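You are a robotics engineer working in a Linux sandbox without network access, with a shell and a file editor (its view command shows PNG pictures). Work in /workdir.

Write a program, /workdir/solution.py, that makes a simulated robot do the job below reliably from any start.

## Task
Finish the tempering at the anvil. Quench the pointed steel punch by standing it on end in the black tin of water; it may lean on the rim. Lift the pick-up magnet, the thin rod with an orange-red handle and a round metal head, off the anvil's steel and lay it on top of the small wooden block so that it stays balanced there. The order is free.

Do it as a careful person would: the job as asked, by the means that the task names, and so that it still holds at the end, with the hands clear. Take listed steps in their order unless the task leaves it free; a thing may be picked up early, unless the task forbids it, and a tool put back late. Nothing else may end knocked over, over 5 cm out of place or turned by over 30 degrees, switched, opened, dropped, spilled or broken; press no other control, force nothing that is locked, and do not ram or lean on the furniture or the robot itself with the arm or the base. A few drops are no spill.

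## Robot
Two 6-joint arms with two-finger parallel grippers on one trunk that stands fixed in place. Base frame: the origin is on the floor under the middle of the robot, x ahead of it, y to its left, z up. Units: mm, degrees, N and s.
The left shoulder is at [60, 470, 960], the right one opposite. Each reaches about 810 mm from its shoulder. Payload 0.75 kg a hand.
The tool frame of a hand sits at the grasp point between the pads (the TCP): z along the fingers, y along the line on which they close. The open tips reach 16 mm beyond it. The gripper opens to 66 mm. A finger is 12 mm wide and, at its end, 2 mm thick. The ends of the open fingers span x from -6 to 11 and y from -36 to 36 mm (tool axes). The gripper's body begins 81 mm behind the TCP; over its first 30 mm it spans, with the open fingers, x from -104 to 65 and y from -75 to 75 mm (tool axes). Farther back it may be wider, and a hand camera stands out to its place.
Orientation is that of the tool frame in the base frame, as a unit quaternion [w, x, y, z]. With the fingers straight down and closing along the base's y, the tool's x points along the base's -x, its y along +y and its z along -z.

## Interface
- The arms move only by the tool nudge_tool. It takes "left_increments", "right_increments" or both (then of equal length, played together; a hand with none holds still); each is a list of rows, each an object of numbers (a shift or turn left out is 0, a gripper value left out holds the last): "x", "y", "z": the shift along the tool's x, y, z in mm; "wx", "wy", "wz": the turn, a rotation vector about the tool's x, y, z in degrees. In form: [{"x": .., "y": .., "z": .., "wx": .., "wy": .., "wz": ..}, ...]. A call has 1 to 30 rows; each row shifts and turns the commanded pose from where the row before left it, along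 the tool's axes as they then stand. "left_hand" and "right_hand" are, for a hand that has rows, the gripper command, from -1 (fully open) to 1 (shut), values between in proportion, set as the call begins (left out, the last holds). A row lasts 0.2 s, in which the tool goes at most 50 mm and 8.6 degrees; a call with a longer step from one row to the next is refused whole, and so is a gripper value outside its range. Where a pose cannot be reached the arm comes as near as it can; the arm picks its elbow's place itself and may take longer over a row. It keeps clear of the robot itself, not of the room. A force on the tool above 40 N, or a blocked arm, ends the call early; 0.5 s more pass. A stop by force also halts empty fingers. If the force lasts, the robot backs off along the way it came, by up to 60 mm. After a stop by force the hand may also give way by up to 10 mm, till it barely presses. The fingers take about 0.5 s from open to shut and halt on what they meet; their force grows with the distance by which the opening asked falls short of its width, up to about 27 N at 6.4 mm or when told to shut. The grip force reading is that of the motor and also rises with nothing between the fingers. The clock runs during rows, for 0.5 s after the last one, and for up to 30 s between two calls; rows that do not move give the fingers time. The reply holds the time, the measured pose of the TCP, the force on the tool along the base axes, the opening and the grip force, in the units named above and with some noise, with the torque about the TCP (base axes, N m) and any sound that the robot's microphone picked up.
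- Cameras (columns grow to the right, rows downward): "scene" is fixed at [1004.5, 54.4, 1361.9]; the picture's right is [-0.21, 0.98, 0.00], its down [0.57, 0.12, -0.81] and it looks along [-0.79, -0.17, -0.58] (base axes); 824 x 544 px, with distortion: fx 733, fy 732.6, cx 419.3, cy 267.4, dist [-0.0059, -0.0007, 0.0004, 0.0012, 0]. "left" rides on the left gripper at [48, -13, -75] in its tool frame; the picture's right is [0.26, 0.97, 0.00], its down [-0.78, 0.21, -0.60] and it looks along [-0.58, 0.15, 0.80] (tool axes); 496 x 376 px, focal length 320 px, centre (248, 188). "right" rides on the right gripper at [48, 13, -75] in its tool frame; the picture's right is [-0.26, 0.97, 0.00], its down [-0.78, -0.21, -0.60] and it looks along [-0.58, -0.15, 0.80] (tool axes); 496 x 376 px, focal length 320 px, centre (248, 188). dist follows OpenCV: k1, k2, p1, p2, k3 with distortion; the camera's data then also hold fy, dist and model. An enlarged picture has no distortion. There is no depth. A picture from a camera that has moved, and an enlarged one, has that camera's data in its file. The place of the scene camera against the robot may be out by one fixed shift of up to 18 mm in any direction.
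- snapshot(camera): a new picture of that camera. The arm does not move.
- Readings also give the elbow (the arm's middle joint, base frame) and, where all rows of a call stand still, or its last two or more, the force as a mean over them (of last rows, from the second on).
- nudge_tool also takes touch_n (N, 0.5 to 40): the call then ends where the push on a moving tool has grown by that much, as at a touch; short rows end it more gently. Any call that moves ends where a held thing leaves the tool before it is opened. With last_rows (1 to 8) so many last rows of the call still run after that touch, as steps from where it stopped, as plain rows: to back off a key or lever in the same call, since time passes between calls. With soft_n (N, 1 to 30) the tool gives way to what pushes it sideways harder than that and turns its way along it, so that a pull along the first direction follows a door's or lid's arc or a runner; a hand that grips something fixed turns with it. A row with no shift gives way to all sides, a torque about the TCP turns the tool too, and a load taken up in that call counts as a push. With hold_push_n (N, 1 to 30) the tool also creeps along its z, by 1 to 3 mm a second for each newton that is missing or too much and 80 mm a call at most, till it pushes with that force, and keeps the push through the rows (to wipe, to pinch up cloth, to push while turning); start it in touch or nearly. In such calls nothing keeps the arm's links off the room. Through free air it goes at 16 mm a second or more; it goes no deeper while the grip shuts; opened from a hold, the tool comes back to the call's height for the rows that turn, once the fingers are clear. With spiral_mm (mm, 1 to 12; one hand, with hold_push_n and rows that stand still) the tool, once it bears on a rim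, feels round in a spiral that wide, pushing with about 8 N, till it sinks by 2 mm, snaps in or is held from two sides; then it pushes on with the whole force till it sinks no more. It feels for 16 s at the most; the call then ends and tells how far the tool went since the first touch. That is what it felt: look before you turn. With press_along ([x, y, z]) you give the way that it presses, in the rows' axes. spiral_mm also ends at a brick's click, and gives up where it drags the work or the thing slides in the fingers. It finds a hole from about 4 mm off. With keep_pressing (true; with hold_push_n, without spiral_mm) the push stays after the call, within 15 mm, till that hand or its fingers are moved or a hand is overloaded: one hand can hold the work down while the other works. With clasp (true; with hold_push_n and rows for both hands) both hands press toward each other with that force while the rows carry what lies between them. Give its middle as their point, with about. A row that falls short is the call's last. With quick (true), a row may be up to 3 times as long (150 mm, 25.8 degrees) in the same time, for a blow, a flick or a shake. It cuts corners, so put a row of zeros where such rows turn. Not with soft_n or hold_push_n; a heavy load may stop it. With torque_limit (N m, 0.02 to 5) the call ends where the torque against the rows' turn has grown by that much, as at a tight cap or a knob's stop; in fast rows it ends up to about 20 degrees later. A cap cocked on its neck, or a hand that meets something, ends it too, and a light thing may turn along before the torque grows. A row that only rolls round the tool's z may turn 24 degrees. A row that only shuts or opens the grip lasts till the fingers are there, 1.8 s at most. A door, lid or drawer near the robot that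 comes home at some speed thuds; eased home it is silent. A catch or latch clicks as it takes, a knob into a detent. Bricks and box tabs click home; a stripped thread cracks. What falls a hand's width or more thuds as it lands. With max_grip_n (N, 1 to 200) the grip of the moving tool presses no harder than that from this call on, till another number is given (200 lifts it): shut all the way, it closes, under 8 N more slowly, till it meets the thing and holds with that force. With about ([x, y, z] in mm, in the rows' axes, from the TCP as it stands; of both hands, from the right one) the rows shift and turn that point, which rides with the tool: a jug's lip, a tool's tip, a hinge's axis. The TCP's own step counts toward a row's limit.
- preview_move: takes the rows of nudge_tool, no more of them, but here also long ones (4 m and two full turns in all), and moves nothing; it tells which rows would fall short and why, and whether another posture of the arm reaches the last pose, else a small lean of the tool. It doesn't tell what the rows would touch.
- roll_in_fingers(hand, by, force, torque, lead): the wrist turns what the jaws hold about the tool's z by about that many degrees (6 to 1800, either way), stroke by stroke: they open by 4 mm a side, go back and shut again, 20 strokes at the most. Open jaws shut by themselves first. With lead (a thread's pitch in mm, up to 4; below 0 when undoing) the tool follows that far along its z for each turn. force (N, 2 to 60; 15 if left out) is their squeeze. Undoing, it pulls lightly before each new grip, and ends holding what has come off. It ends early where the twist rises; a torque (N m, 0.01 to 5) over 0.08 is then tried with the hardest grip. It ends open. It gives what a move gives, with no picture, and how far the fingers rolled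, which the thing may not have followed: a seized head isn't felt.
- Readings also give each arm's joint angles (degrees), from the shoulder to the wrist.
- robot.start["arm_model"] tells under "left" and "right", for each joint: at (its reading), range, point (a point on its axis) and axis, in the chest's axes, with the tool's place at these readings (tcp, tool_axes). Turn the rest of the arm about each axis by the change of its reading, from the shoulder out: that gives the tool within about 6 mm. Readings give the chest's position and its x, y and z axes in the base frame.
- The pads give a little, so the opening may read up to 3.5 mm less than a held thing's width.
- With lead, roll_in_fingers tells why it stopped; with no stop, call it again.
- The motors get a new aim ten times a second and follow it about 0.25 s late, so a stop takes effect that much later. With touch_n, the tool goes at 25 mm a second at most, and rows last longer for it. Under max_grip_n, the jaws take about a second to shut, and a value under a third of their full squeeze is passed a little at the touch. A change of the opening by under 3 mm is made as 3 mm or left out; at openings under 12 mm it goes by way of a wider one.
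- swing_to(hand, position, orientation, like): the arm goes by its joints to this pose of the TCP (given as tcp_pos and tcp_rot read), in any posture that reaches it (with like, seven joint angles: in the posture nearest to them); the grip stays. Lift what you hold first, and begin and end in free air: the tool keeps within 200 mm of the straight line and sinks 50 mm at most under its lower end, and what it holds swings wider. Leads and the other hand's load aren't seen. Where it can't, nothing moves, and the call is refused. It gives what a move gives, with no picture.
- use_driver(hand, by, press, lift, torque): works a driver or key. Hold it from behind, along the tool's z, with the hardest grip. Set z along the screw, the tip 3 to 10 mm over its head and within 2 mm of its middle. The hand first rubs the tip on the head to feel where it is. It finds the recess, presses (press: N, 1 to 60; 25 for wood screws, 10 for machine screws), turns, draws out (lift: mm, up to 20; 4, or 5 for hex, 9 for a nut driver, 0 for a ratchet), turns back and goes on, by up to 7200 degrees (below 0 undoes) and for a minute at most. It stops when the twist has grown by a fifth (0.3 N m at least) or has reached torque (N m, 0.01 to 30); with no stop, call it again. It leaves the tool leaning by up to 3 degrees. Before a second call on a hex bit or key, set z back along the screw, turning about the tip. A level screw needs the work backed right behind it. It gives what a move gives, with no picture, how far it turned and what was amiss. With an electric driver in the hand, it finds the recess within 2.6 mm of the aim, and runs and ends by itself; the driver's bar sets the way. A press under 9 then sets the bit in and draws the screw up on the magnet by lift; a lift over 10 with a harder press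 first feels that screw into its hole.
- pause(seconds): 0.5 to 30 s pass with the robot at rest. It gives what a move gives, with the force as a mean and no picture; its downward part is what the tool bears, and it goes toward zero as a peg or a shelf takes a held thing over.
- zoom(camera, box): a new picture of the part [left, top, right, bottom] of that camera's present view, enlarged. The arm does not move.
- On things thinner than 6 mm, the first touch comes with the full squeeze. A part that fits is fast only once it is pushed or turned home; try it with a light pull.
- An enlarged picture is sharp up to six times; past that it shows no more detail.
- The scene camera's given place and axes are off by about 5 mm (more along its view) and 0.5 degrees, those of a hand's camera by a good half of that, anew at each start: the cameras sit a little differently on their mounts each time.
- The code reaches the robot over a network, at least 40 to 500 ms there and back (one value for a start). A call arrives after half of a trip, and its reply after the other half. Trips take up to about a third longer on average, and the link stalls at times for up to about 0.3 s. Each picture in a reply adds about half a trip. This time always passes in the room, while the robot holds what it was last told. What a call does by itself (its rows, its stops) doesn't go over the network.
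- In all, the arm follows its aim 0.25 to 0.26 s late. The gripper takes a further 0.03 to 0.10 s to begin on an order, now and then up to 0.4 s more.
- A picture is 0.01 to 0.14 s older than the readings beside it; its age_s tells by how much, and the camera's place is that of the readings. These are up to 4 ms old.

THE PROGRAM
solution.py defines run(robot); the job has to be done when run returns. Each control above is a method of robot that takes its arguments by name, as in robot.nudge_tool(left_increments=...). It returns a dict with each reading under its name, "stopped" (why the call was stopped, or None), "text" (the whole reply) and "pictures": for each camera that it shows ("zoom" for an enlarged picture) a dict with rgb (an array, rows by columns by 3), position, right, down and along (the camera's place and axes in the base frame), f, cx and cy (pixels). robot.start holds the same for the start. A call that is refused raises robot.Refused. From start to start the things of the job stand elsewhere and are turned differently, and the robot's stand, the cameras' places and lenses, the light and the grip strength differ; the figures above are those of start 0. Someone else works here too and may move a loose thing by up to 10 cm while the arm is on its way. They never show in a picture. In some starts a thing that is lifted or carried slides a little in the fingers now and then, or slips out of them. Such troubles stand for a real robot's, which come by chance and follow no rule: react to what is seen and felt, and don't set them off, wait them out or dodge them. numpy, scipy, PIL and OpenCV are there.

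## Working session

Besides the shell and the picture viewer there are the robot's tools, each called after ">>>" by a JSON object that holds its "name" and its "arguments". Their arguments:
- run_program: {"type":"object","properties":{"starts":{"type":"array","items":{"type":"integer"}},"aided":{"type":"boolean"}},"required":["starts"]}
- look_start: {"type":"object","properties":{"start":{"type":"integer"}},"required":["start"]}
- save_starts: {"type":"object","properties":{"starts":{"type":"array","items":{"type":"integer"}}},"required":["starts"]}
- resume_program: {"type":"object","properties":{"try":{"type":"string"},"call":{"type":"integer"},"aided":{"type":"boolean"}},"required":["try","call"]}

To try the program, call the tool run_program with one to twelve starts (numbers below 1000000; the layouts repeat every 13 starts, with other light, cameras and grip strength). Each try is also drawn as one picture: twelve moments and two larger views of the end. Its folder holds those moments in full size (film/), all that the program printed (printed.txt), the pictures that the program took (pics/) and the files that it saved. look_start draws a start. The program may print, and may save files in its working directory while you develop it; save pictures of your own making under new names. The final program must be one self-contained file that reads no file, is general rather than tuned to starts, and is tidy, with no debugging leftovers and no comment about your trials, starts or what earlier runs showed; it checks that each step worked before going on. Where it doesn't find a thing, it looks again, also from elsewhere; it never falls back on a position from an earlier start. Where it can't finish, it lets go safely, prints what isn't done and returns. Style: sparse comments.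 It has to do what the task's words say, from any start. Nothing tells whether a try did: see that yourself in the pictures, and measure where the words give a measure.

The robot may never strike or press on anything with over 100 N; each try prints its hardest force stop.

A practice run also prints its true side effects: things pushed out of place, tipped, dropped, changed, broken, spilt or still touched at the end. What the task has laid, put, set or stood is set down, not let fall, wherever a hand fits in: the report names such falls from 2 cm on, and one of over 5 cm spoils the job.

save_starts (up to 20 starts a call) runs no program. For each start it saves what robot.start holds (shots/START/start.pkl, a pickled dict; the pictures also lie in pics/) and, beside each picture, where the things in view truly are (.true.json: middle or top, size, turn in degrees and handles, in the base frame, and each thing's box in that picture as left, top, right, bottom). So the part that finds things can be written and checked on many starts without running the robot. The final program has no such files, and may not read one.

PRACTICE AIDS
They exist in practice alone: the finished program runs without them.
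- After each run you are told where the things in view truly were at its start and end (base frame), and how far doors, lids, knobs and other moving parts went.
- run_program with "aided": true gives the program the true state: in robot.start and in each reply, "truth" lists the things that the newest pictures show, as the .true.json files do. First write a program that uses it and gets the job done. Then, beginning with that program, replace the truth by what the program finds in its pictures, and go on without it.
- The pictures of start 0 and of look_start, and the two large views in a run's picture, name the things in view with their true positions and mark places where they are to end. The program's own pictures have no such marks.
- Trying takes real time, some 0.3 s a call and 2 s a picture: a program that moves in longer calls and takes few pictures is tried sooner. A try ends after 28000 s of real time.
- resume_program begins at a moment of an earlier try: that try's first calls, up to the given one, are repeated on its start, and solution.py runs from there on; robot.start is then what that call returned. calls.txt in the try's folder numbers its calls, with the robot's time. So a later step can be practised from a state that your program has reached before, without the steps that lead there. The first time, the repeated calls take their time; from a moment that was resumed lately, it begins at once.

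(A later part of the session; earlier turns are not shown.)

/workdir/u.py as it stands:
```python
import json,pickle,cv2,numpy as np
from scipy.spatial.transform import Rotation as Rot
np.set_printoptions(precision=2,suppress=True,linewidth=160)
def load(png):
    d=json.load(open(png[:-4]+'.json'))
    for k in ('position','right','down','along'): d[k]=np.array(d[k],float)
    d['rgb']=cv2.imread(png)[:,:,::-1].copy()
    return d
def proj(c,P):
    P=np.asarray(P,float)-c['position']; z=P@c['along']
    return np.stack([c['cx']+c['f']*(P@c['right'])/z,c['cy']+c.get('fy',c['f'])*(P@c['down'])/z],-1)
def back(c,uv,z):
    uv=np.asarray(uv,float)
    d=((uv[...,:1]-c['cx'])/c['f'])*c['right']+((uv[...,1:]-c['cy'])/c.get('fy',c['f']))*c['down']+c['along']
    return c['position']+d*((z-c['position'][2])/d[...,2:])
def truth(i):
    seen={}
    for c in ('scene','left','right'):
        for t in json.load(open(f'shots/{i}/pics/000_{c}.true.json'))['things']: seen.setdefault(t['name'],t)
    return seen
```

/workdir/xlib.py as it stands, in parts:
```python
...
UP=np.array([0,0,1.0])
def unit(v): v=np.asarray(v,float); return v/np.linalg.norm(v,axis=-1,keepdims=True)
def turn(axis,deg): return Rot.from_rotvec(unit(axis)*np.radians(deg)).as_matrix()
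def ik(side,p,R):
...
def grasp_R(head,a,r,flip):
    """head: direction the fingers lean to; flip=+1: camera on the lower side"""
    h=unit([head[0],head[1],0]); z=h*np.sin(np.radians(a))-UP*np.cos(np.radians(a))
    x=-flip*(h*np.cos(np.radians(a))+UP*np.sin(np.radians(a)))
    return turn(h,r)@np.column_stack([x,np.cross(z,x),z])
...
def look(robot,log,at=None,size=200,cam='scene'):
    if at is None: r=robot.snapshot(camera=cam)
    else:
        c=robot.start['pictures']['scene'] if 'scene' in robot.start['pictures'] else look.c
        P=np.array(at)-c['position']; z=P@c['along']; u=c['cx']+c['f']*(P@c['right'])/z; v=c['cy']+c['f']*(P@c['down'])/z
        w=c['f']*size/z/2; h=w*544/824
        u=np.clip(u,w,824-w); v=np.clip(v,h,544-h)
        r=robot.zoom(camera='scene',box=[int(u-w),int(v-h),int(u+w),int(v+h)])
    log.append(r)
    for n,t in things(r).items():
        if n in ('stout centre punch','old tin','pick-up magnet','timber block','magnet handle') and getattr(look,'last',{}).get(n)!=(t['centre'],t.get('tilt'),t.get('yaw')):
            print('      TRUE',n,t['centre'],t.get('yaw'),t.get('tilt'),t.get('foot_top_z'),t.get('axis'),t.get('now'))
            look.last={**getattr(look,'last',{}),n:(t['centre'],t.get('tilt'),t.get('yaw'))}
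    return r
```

View /workdir/v/a.png

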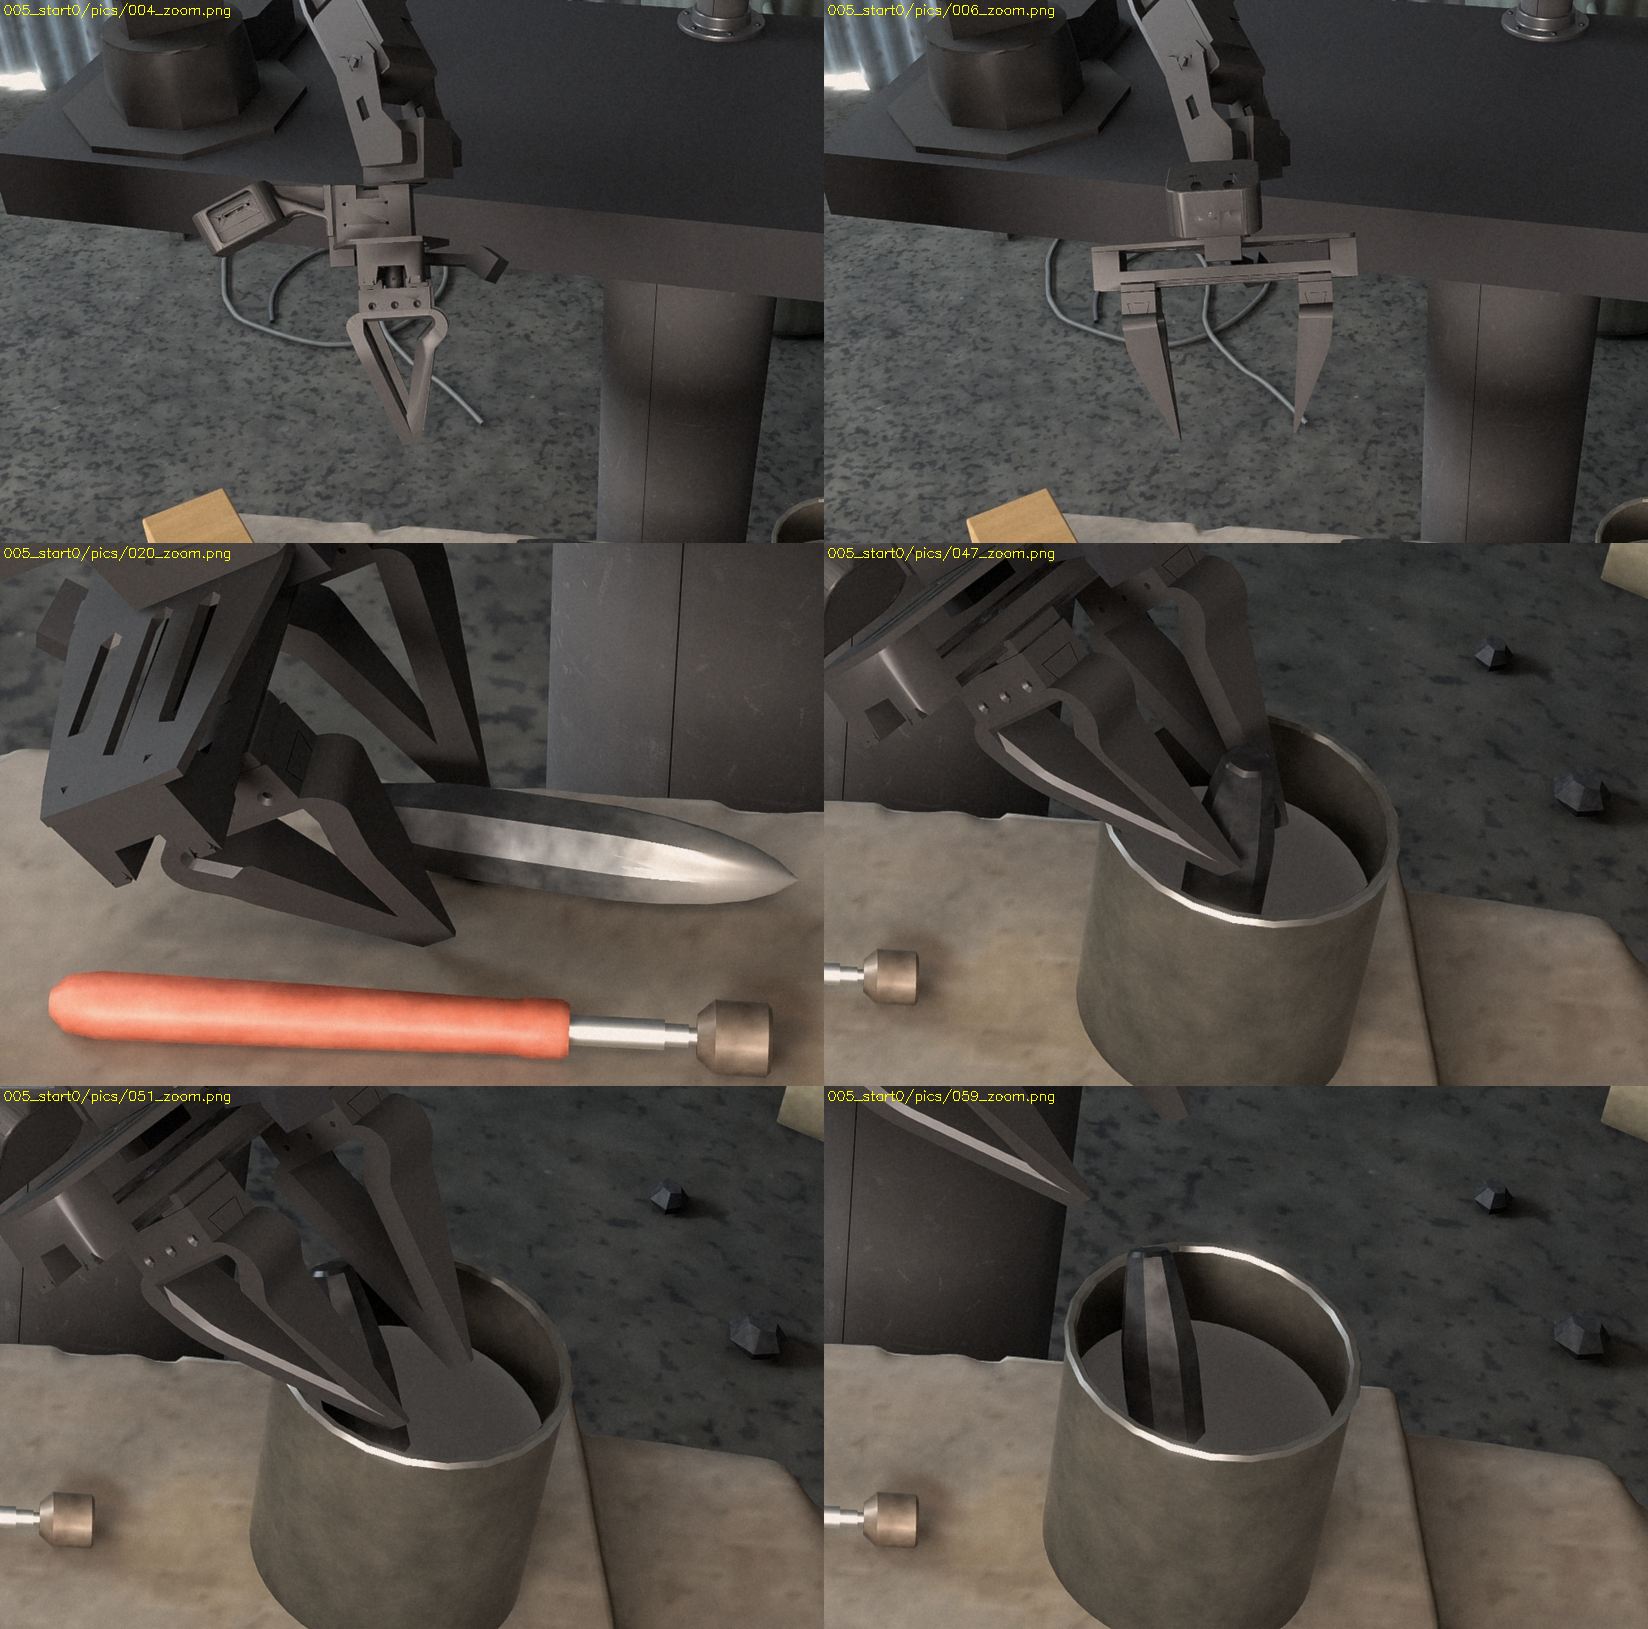

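View /workdir/v/b.png

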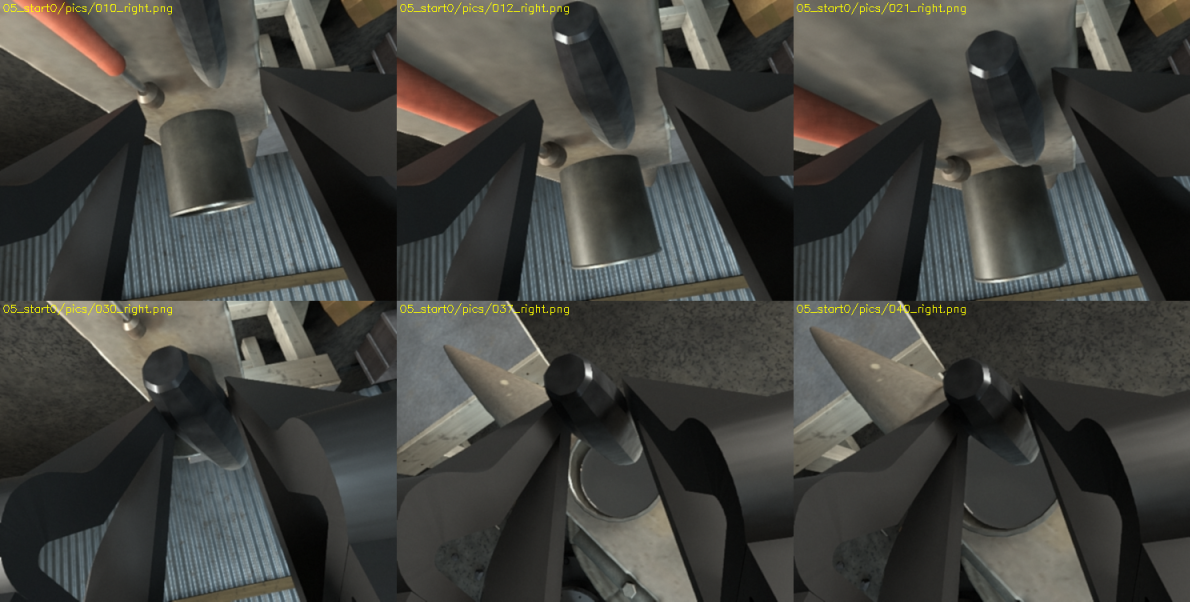

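```bash
cd /workdir; python3 - <<'E'
from u import *
log=pickle.load(open('runs/005_start0/log.pkl','rb'))
out=[]; last=None; k=0
for r in log:
    if 'right_tcp_pos' in r: last=r
    if 'zoom' in r['pictures'] and k<2:
        c=r['pictures']['zoom']; q=last['right_tcp_rot']; R=Rot.from_quat([*q[1:],q[0]]).as_matrix(); p=np.array(last['right_tcp_pos'])
        a=np.arange(-125,100,1/3); z=np.arange(-215,35,1/3)
        P=p+a[None,:,None]*R[:,k]+z[:,None,None]*R[:,2]
        uv=proj(c,P).astype(np.float32)
        im=cv2.remap(c['rgb'],uv[...,0],uv[...,1],cv2.INTER_CUBIC); im=np.clip(im*1.8,0,255).astype(np.uint8)
        for A in range(-120,100,20):
            cv2.putText(im,str(A),((A+125)*3-8,10),0,0.35,(255,255,0))
            for Z in range(-200,35,20):
                cv2.circle(im,((A+125)*3,(Z+215)*3),1,(0,255,0),-1); cv2.putText(im,str(Z),(0,(Z+215)*3),0,0.35,(255,255,0))
        out.append(im); k+=1
cv2.imwrite('v/a.png',np.hstack(out)[:,:,::-1])
for i in range(13):
    c=load(f'shots/{i}/pics/000_scene.png'); print(i,c.get('dist'),c.get('model'),c['rgb'].shape, json.load(open(f'shots/{i}/pics/000_left.json')).get('dist'),end=' | ')
E
```

```text
0 [-0.0059, -0.0007, 0.0004, 0.0012, 0] radial (544, 824, 3) None | 1 [-0.0059, -0.0007, 0.0004, 0.0012, 0] radial (544, 824, 3) None | 2 [-0.0059, -0.0007, 0.0004, 0.0012, 0] radial (544, 824, 3) None | 3 [-0.0059, -0.0007, 0.0004, 0.0012, 0] radial (544, 824, 3) None | 4 [-0.0059, -0.0007, 0.0004, 0.0012, 0] radial (544, 824, 3) None | 5 [-0.0059, -0.0007, 0.0004, 0.0012, 0] radial (544, 824, 3) None | 6 [-0.0059, -0.0007, 0.0004, 0.0012, 0] radial (544, 824, 3) None | 7 [-0.0059, -0.0007, 0.0004, 0.0012, 0] radial (544, 824, 3) None | 8 [-0.0059, -0.0007, 0.0004, 0.0012, 0] radial (544, 824, 3) None | 9 [-0.0059,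 -0.0007, 0.0004, 0.0012, 0] radial (544, 824, 3) None | 10 [-0.0059, -0.0007, 0.0004, 0.0012, 0] radial (544, 824, 3) None | 11 [-0.0059, -0.0007, 0.0004, 0.0012, 0] radial (544, 824, 3) None | 12 [-0.0059, -0.0007, 0.0004, 0.0012, 0] radial (544, 824, 3) None | 
```

View /workdir/v/a.png

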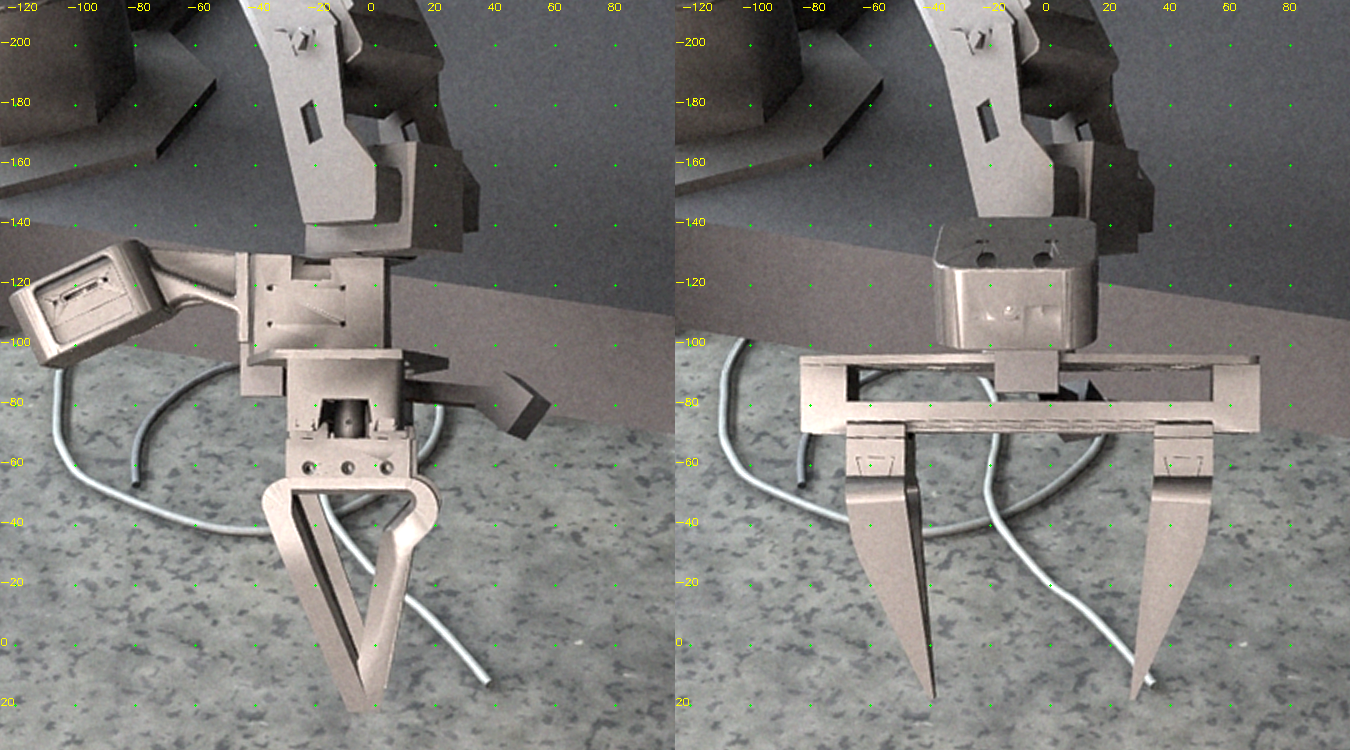

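```bash
cd /workdir; cat > study.py <<'E'
from u import *; from xlib import *
import itertools
c=load('shots/0/pics/000_scene.png'); c2=load('shots/2/pics/000_scene.png')
for z in (820,833,850): print(z,back(c,[[107,188],[823,246]],z),back(c2,[[1102-824,100]],z))
def box(x,y,z,n=(2,2,2)): return np.array(list(itertools.product(*[np.linspace(*r,k) for r,k in zip((x,y,z),n)])))
def hand(opening,side):
    P=[]
    for z,x0,x1,y0,y1 in ((16,-2,6,0,2),(5,-6,11,1,7),(-15,-14,15,3,17),(-32,-22,20,5,25),(-48,-29,29,7,27),(-72,-20,20,7,27)):
        for sg in (-1,1): P+=[[x,sg*(opening/2+y),z] for x in (x0,x1) for y in (y0,y1)]
    y=13*(1 if side=='right' else -1)
    return np.vstack([P,box((-20,20),(-75,75),(-97,-72),(2,7,2)),box((30,65),(y-10,y+10),(-93,-72)),box((-108,-62),(-25,25),(-135,-95),(3,3,2)),box((-37,30),(-30,30),(-230,-100),(2,2,5))])
def clear(P,T,skip=()):
    d=[]
    t=np.array(T['old tin']['centre']); a=np.hypot(*(P-t)[:,:2].T)-42; b=P[:,2]-808
    d.append((np.hypot(np.maximum(a,0),np.maximum(b,0))+np.minimum(np.maximum(a,b),0)).min())
    t=np.array(T['timber block']['centre']); Q=np.abs((P-t)@turn(UP,T['timber block']['yaw']))-[27.5,31,30]
    d.append((np.linalg.norm(np.maximum(Q,0),axis=1)+np.minimum(Q.max(1),0)).min())
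    d.append(P[24+8:,2].min()-720)
    return min(d)
def reach(side,p,R):
    q=ik(side,p,R)
    return -99 if q is None else min(70-q[1],(q[3]-20)/4,(175-abs(q[6]))/2,(175-abs(q[4]))/2)
def pose(g,h,a,r,flip,side,opening):
    R=grasp_R(h,a,r,flip); H=hand(opening,side); p=g-8*R[:,2]
    p=p+R[:,2]*((H[:8]@R.T+p)[:,2].min()-720)/-R[2,2]
    return p,R,H@R.T+p
if __name__=='__main__':
  for i in range(13):
    T=truth(i); h=unit(T['magnet handle']['axis']); c=np.array(T['magnet handle']['centre'])
    print('layout',i)
    for s in (60,80,100):
        g=c+h*(s-62); res=[]
        for r in range(0,36,5):
            for a in range(0,41,5):
                p,R,P=pose(g,h,a,-r,1,'right',30); m=reach('right',p,R); cl=clear(P,T)
                if m>3 and cl>12: res.append((r,a,round(m,1),round(cl)))
        print('   magnet s',s,res[:2])
    c=np.array(T['stout centre punch']['centre']); h=turn(UP,T['stout centre punch']['yaw'])[:,0]
    for side in ('left','right'):
        res=[]
        for r in (0,5,-5,10,-10,15,-15,20,-20):
            for a in sorted(range(-40,41,5),key=abs):
                p,R,P=pose(c-h*5,h,a,r,1 if a>=0 else -1,side,40); m=reach(side,p,R); cl=clear(P,T)
                if m>3 and cl>12: res.append((r,a,round(m,1),round(cl))); break
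        print('   punch',T['stout centre punch']['yaw'],side,res[:3])
E
python3 study.py | sed 's/np.float64//g'
```

```text
820 [[ 168.9 -605.9  820. ]
 [ 106.1  403.4  820. ]] [[ 130.8 -694.9  820. ]]
833 [[ 189.  -590.1  833. ]
 [ 127.7  395.   833. ]] [[ 148.3 -663.   833. ]]
850 [[ 215.2 -569.3  850. ]
 [ 155.8  384.1  850. ]] [[ 171.1 -621.3  850. ]]
layout 0
   magnet s 60 [(0, 10, (5.2), 59), (0, 15, (7.5), 56)]
   magnet s 80 [(0, 15, (4.5), 56), (0, 20, (6.6), 52)]
   magnet s 100 [(0, 20, (3.4), 52), (0, 25, (5.4), 48)]
   punch 90.0 left [(0, -20, (6.2), 26), (5, -25, (5.9), 17), (-5, -15, (6.6), 35)]
   punch 90.0 right [(0, 5, (6.8), 35), (5, 10, (7.0), 46), (-5, 0, (6.4), 27)]
layout 1
   magnet s 60 [(0, 10, (5.2), 59), (0, 15, (7.5), 56)]
   magnet s 80 [(0, 15, (4.5), 56), (0, 20, (6.6), 52)]
   magnet s 100 [(0, 20, (3.4), 52), (0, 25, (5.4), 48)]
   punch 90.0 left [(-5, -15, (6.6), 13), (-10, -10, (6.3), 24), (-15, -5, (5.1), 31)]
   punch 90.0 right [(0, 5, (6.8), 33), (5, 10, (7.0), 45), (-5, 0, (6.4), 23)]
layout 2
   magnet s 60 [(0, 10, (5.2), 59), (0, 15, (7.5), 56)]
   magnet s 80 [(0, 15, (4.5), 56), (0, 20, (6.6), 52)]
   magnet s 100 [(0, 20, (3.4), 52), (0, 25, (5.4), 48)]
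   punch -81.0 left [(0, 10, (3.6), 46), (5, 10, (6.6), 51), (-5, 15, (5.5), 35)]
   punch -81.0 right [(0, 0, (4.5), 46), (5, 0, (7.8), 49), (-5, -5, (3.8), 33)]
layout 3
   magnet s 60 []
   magnet s 80 [(10, 0, (3.6), 16), (10, 5, (6.6), 12)]
   magnet s 100 [(10, 5, (3.2), 21), (10, 10, (6.0), 14)]
   punch 90.0 left [(-15, -40, (3.6), 27), (-20, -30, (3.7), 33)]
   punch 90.0 right [(0, 5, (6.6), 23), (5, 10, (5.9), 18), (-5, 0, (7.0), 30)]
layout 4
   magnet s 60 [(15, 5, (4.6), 18), (15, 10, (7.3), 12)]
   magnet s 80 [(15, 10, (4.0), 15), (20, 5, (5.4), 23)]
   magnet s 100 [(15, 15, (3.0), 21), (15, 20, (5.2), 13)]
   punch 106.0 left [(0, -35, (4.3), 38), (5, -40, (4.8), 32), (-5, -30, (4.2), 42)]
   punch 106.0 right [(0, 15, (4.1), 19), (-5, 5, (5.2), 37), (-10, 0, (7.2), 45)]
layout 5
   magnet s 60 [(20, 0, (5.2), 18), (20, 5, (8.2), 13)]
   magnet s 80 [(15, 10, (4.5), 12), (20, 5, (4.8), 16)]
   magnet s 100 [(20, 10, (4.2), 16), (25, 5, (3.9), 25)]
   punch 90.0 left [(0, -5, (6.8), 46), (5, -10, (7.0), 36), (-5, 0, (6.4), 27)]
   punch 90.0 right [(0, 20, (6.2), 30), (5, 25, (5.9), 23), (-5, 15, (6.6), 39)]
layout 6
   magnet s 60 [(10, 10, (4.2), 14), (15, 5, (5.1), 18)]
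   magnet s 80 [(15, 10, (4.5), 16), (20, 5, (4.8), 22)]
   magnet s 100 [(10, 25, (4.2), 13), (15, 15, (3.5), 25)]
   punch 90.0 left [(0, -5, (6.8), 30), (5, -10, (7.0), 20), (-5, 0, (6.4), 25)]
   punch 90.0 right [(0, 20, (6.2), 32), (5, 25, (5.9), 23), (-5, 15, (6.6), 40)]
layout 7
   magnet s 60 []
   magnet s 80 []
   magnet s 100 []
   punch 101.0 left [(0, -5, (4.9), 32), (5, -10, (5.8), 23), (-5, 0, (3.7), 26)]
   punch 101.0 right [(-20, 30, (3.8), 26)]
layout 8
   magnet s 60 []
   magnet s 80 [(20, 5, (4.8), 13), (25, 0, (4.2), 17)]
   magnet s 100 [(25, 5, (3.9), 12)]
   punch 90.0 left [(0, -5, (6.8), 27), (5, -10, (7.0), 20), (-5, 0, (6.4), 24)]
   punch 90.0 right [(-10, 10, (6.3), 21), (-15, 5, (5.1), 30), (-20, 5, (7.6), 31)]
layout 9
   magnet s 60 [(5, 25, (3.3), 43), (5, 30, (4.1), 36)]
   magnet s 80 [(10, 20, (3.8), 47), (10, 25, (5.2), 43)]
   magnet s 100 [(10, 30, (3.4), 39), (10, 35, (3.8), 34)]
   punch -94.0 left [(10, 35, (3.5), 32), (15, 25, (3.8), 40), (20, 20, (4.8), 41)]
   punch -94.0 right [(0, -10, (3.1), 59), (5, -5, (3.2), 53), (-5, -20, (6.2), 50)]
layout 10
   magnet s 60 [(5, 20, (4.9), 28), (5, 25, (6.6), 20)]
   magnet s 80 [(5, 25, (3.4), 37), (5, 30, (4.9), 29)]
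   magnet s 100 [(5, 40, (3.4), 29), (10, 25, (4.2), 43)]
   punch 90.0 left [(0, -5, (6.8), 54), (5, -10, (7.0), 43), (-5, 0, (6.4), 30)]
   punch 90.0 right [(0, 20, (6.2), 52), (5, 25, (5.9), 46), (-5, 15, (6.6), 53)]
layout 11
   magnet s 60 [(0, 0, (8.1), 37), (0, 5, (9.2), 50)]
   magnet s 80 [(0, 0, (6.1), 25), (0, 5, (7.9), 37)]
   magnet s 100 [(0, 5, (5.8), 33), (0, 10, (7.8), 42)]
   punch 90.0 left [(-5, -30, (4.0), 19), (-10, -25, (4.6), 30), (-15, -20, (4.5), 39)]
   punch 90.0 right [(0, 0, (10.0), 23), (5, 0, (8.4), 22), (-5, 0, (11.3), 27)]
layout 12
   magnet s 60 [(10, 10, (4.2), 21), (10, 15, (6.9), 13)]
   magnet s 80 [(10, 15, (3.2), 19), (10, 20, (5.8), 13)]
   magnet s 100 [(10, 25, (4.2), 19), (10, 30, (5.7), 14)]
   punch 90.0 left [(0, -5, (6.8), 38), (5, -10, (7.0), 30), (-5, 0, (6.4), 25)]
   punch 90.0 right [(0, 20, (6.2), 52), (5, 25, (5.9), 46), (-5, 15, (6.6), 53)]
```

>>> {"name": "save_starts", "arguments": {"starts": [13,14,15,16,17,18,19,20,21,22,23,24,25,26,27,28,29,30,31,32]}}

```text
shots/13: start.pkl, pics/000_scene.true.json, pics/000_right.true.json, pics/000_left.true.json
shots/14: start.pkl, pics/000_scene.true.json, pics/000_right.true.json, pics/000_left.true.json
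shots/15: start.pkl, pics/000_scene.true.json, pics/000_right.true.json, pics/000_left.true.json
shots/16: start.pkl, pics/000_scene.true.json, pics/000_right.true.json, pics/000_left.true.json
shots/17: start.pkl, pics/000_scene.true.json, pics/000_right.true.json, pics/000_left.true.json
shots/18: start.pkl, pics/000_scene.true.json, pics/000_right.true.json, pics/000_left.true.json
shots/19: start.pkl, pics/000_scene.true.json, pics/000_right.true.json, pics/000_left.true.json
shots/20: start.pkl, pics/000_scene.true.json, pics/000_right.true.json, pics/000_left.true.json
shots/21: start.pkl, pics/000_scene.true.json, pics/000_right.true.json, pics/000_left.true.json
shots/22: start.pkl, pics/000_scene.true.json, pics/000_right.true.json, pics/000_left.true.json
shots/23: start.pkl, pics/000_scene.true.json, pics/000_right.true.json, pics/000_left.true.json
shots/24: start.pkl, pics/000_scene.true.json, pics/000_right.true.json, pics/000_left.true.json
shots/25: start.pkl, pics/000_scene.true.json, pics/000_right.true.json, pics/000_left.true.json
shots/26: start.pkl, pics/000_scene.true.json, pics/000_right.true.json, pics/000_left.true.json
shots/27: start.pkl, pics/000_scene.true.json, pics/000_right.true.json, pics/000_left.true.json
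shots/28: start.pkl, pics/000_scene.true.json, pics/000_right.true.json, pics/000_left.true.json
shots/29: start.pkl, pics/000_scene.true.json, pics/000_right.true.json, pics/000_left.true.json
shots/30: start.pkl, pics/000_scene.true.json, pics/000_right.true.json, pics/000_left.true.json
shots/31: start.pkl, pics/000_scene.true.json, pics/000_right.true.json, pics/000_left.true.json
shots/32: start.pkl, pics/000_scene.true.json, pics/000_right.true.json, pics/000_left.true.json
```

>>> {"name": "save_starts", "arguments": {"starts": [33,34,35,36,37,38,39,40,41,42,43,44,45,46,47,48,49,50,51,52]}}

```text
shots/33: start.pkl, pics/000_scene.true.json, pics/000_right.true.json, pics/000_left.true.json
shots/34: start.pkl, pics/000_scene.true.json, pics/000_right.true.json, pics/000_left.true.json
shots/35: start.pkl, pics/000_scene.true.json, pics/000_right.true.json, pics/000_left.true.json
shots/36: start.pkl, pics/000_scene.true.json, pics/000_right.true.json, pics/000_left.true.json
shots/37: start.pkl, pics/000_scene.true.json, pics/000_right.true.json, pics/000_left.true.json
shots/38: start.pkl, pics/000_scene.true.json, pics/000_right.true.json, pics/000_left.true.json
shots/39: start.pkl, pics/000_scene.true.json, pics/000_right.true.json, pics/000_left.true.json
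shots/40: start.pkl, pics/000_scene.true.json, pics/000_right.true.json, pics/000_left.true.json
shots/41: start.pkl, pics/000_scene.true.json, pics/000_right.true.json, pics/000_left.true.json
shots/42: start.pkl, pics/000_scene.true.json, pics/000_right.true.json, pics/000_left.true.json
shots/43: start.pkl, pics/000_scene.true.json, pics/000_right.true.json, pics/000_left.true.json
shots/44: start.pkl, pics/000_scene.true.json, pics/000_right.true.json, pics/000_left.true.json
shots/45: start.pkl, pics/000_scene.true.json, pics/000_right.true.json, pics/000_left.true.json
shots/46: start.pkl, pics/000_scene.true.json, pics/000_right.true.json, pics/000_left.true.json
shots/47: start.pkl, pics/000_scene.true.json, pics/000_right.true.json, pics/000_left.true.json
shots/48: start.pkl, pics/000_scene.true.json, pics/000_right.true.json, pics/000_left.true.json
shots/49: start.pkl, pics/000_scene.true.json, pics/000_right.true.json, pics/000_left.true.json
shots/50: start.pkl, pics/000_scene.true.json, pics/000_right.true.json, pics/000_left.true.json
shots/51: start.pkl, pics/000_scene.true.json, pics/000_right.true.json, pics/000_left.true.json
shots/52: start.pkl, pics/000_scene.true.json, pics/000_right.true.json, pics/000_left.true.json
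```

```bash
cd /workdir; python3 - <<'E'
from u import *
tiles=[]
for i in range(13,53):
    c=load(f'shots/{i}/pics/000_scene.png'); T=truth(i)
    m=np.array(T['pick-up magnet']['centre'])
    X,Y=np.meshgrid(np.arange(-150,120,1.6),np.arange(-330,300,1.6),indexing='ij')
    P=np.stack([m[0]-20+X,m[1]+Y,0*X+725],-1); uv=proj(c,P).astype(np.float32)
    im=cv2.remap(c['rgb'],uv[...,0],uv[...,1],cv2.INTER_LINEAR); cv2.putText(im,str(i),(3,12),0,0.45,(255,255,0)); tiles.append(im)
    T0=truth(i%13)
    if T['old tin']['centre']!=T0['old tin']['centre'] or T['stout centre punch']['centre']!=T0['stout centre punch']['centre']: print(i,'differs')
cv2.imwrite('v/a.png',np.vstack([np.hstack(tiles[k:k+4]) for k in range(0,40,4)])[:,:,::-1])
print([ (i,load(f'shots/{i}/pics/000_scene.png')['position'].round().tolist()) for i in (0,13,26,39,12,25,38)])
E
```

```text
[(0, [1004.0, 54.0, 1362.0]), (13, [866.0, 125.0, 1497.0]), (26, [819.0, -240.0, 1538.0]), (39, [812.0, 442.0, 1318.0]), (12, [398.0, 580.0, 1437.0]), (25, [747.0, 264.0, 1536.0]), (38, [583.0, 492.0, 1482.0])]
```

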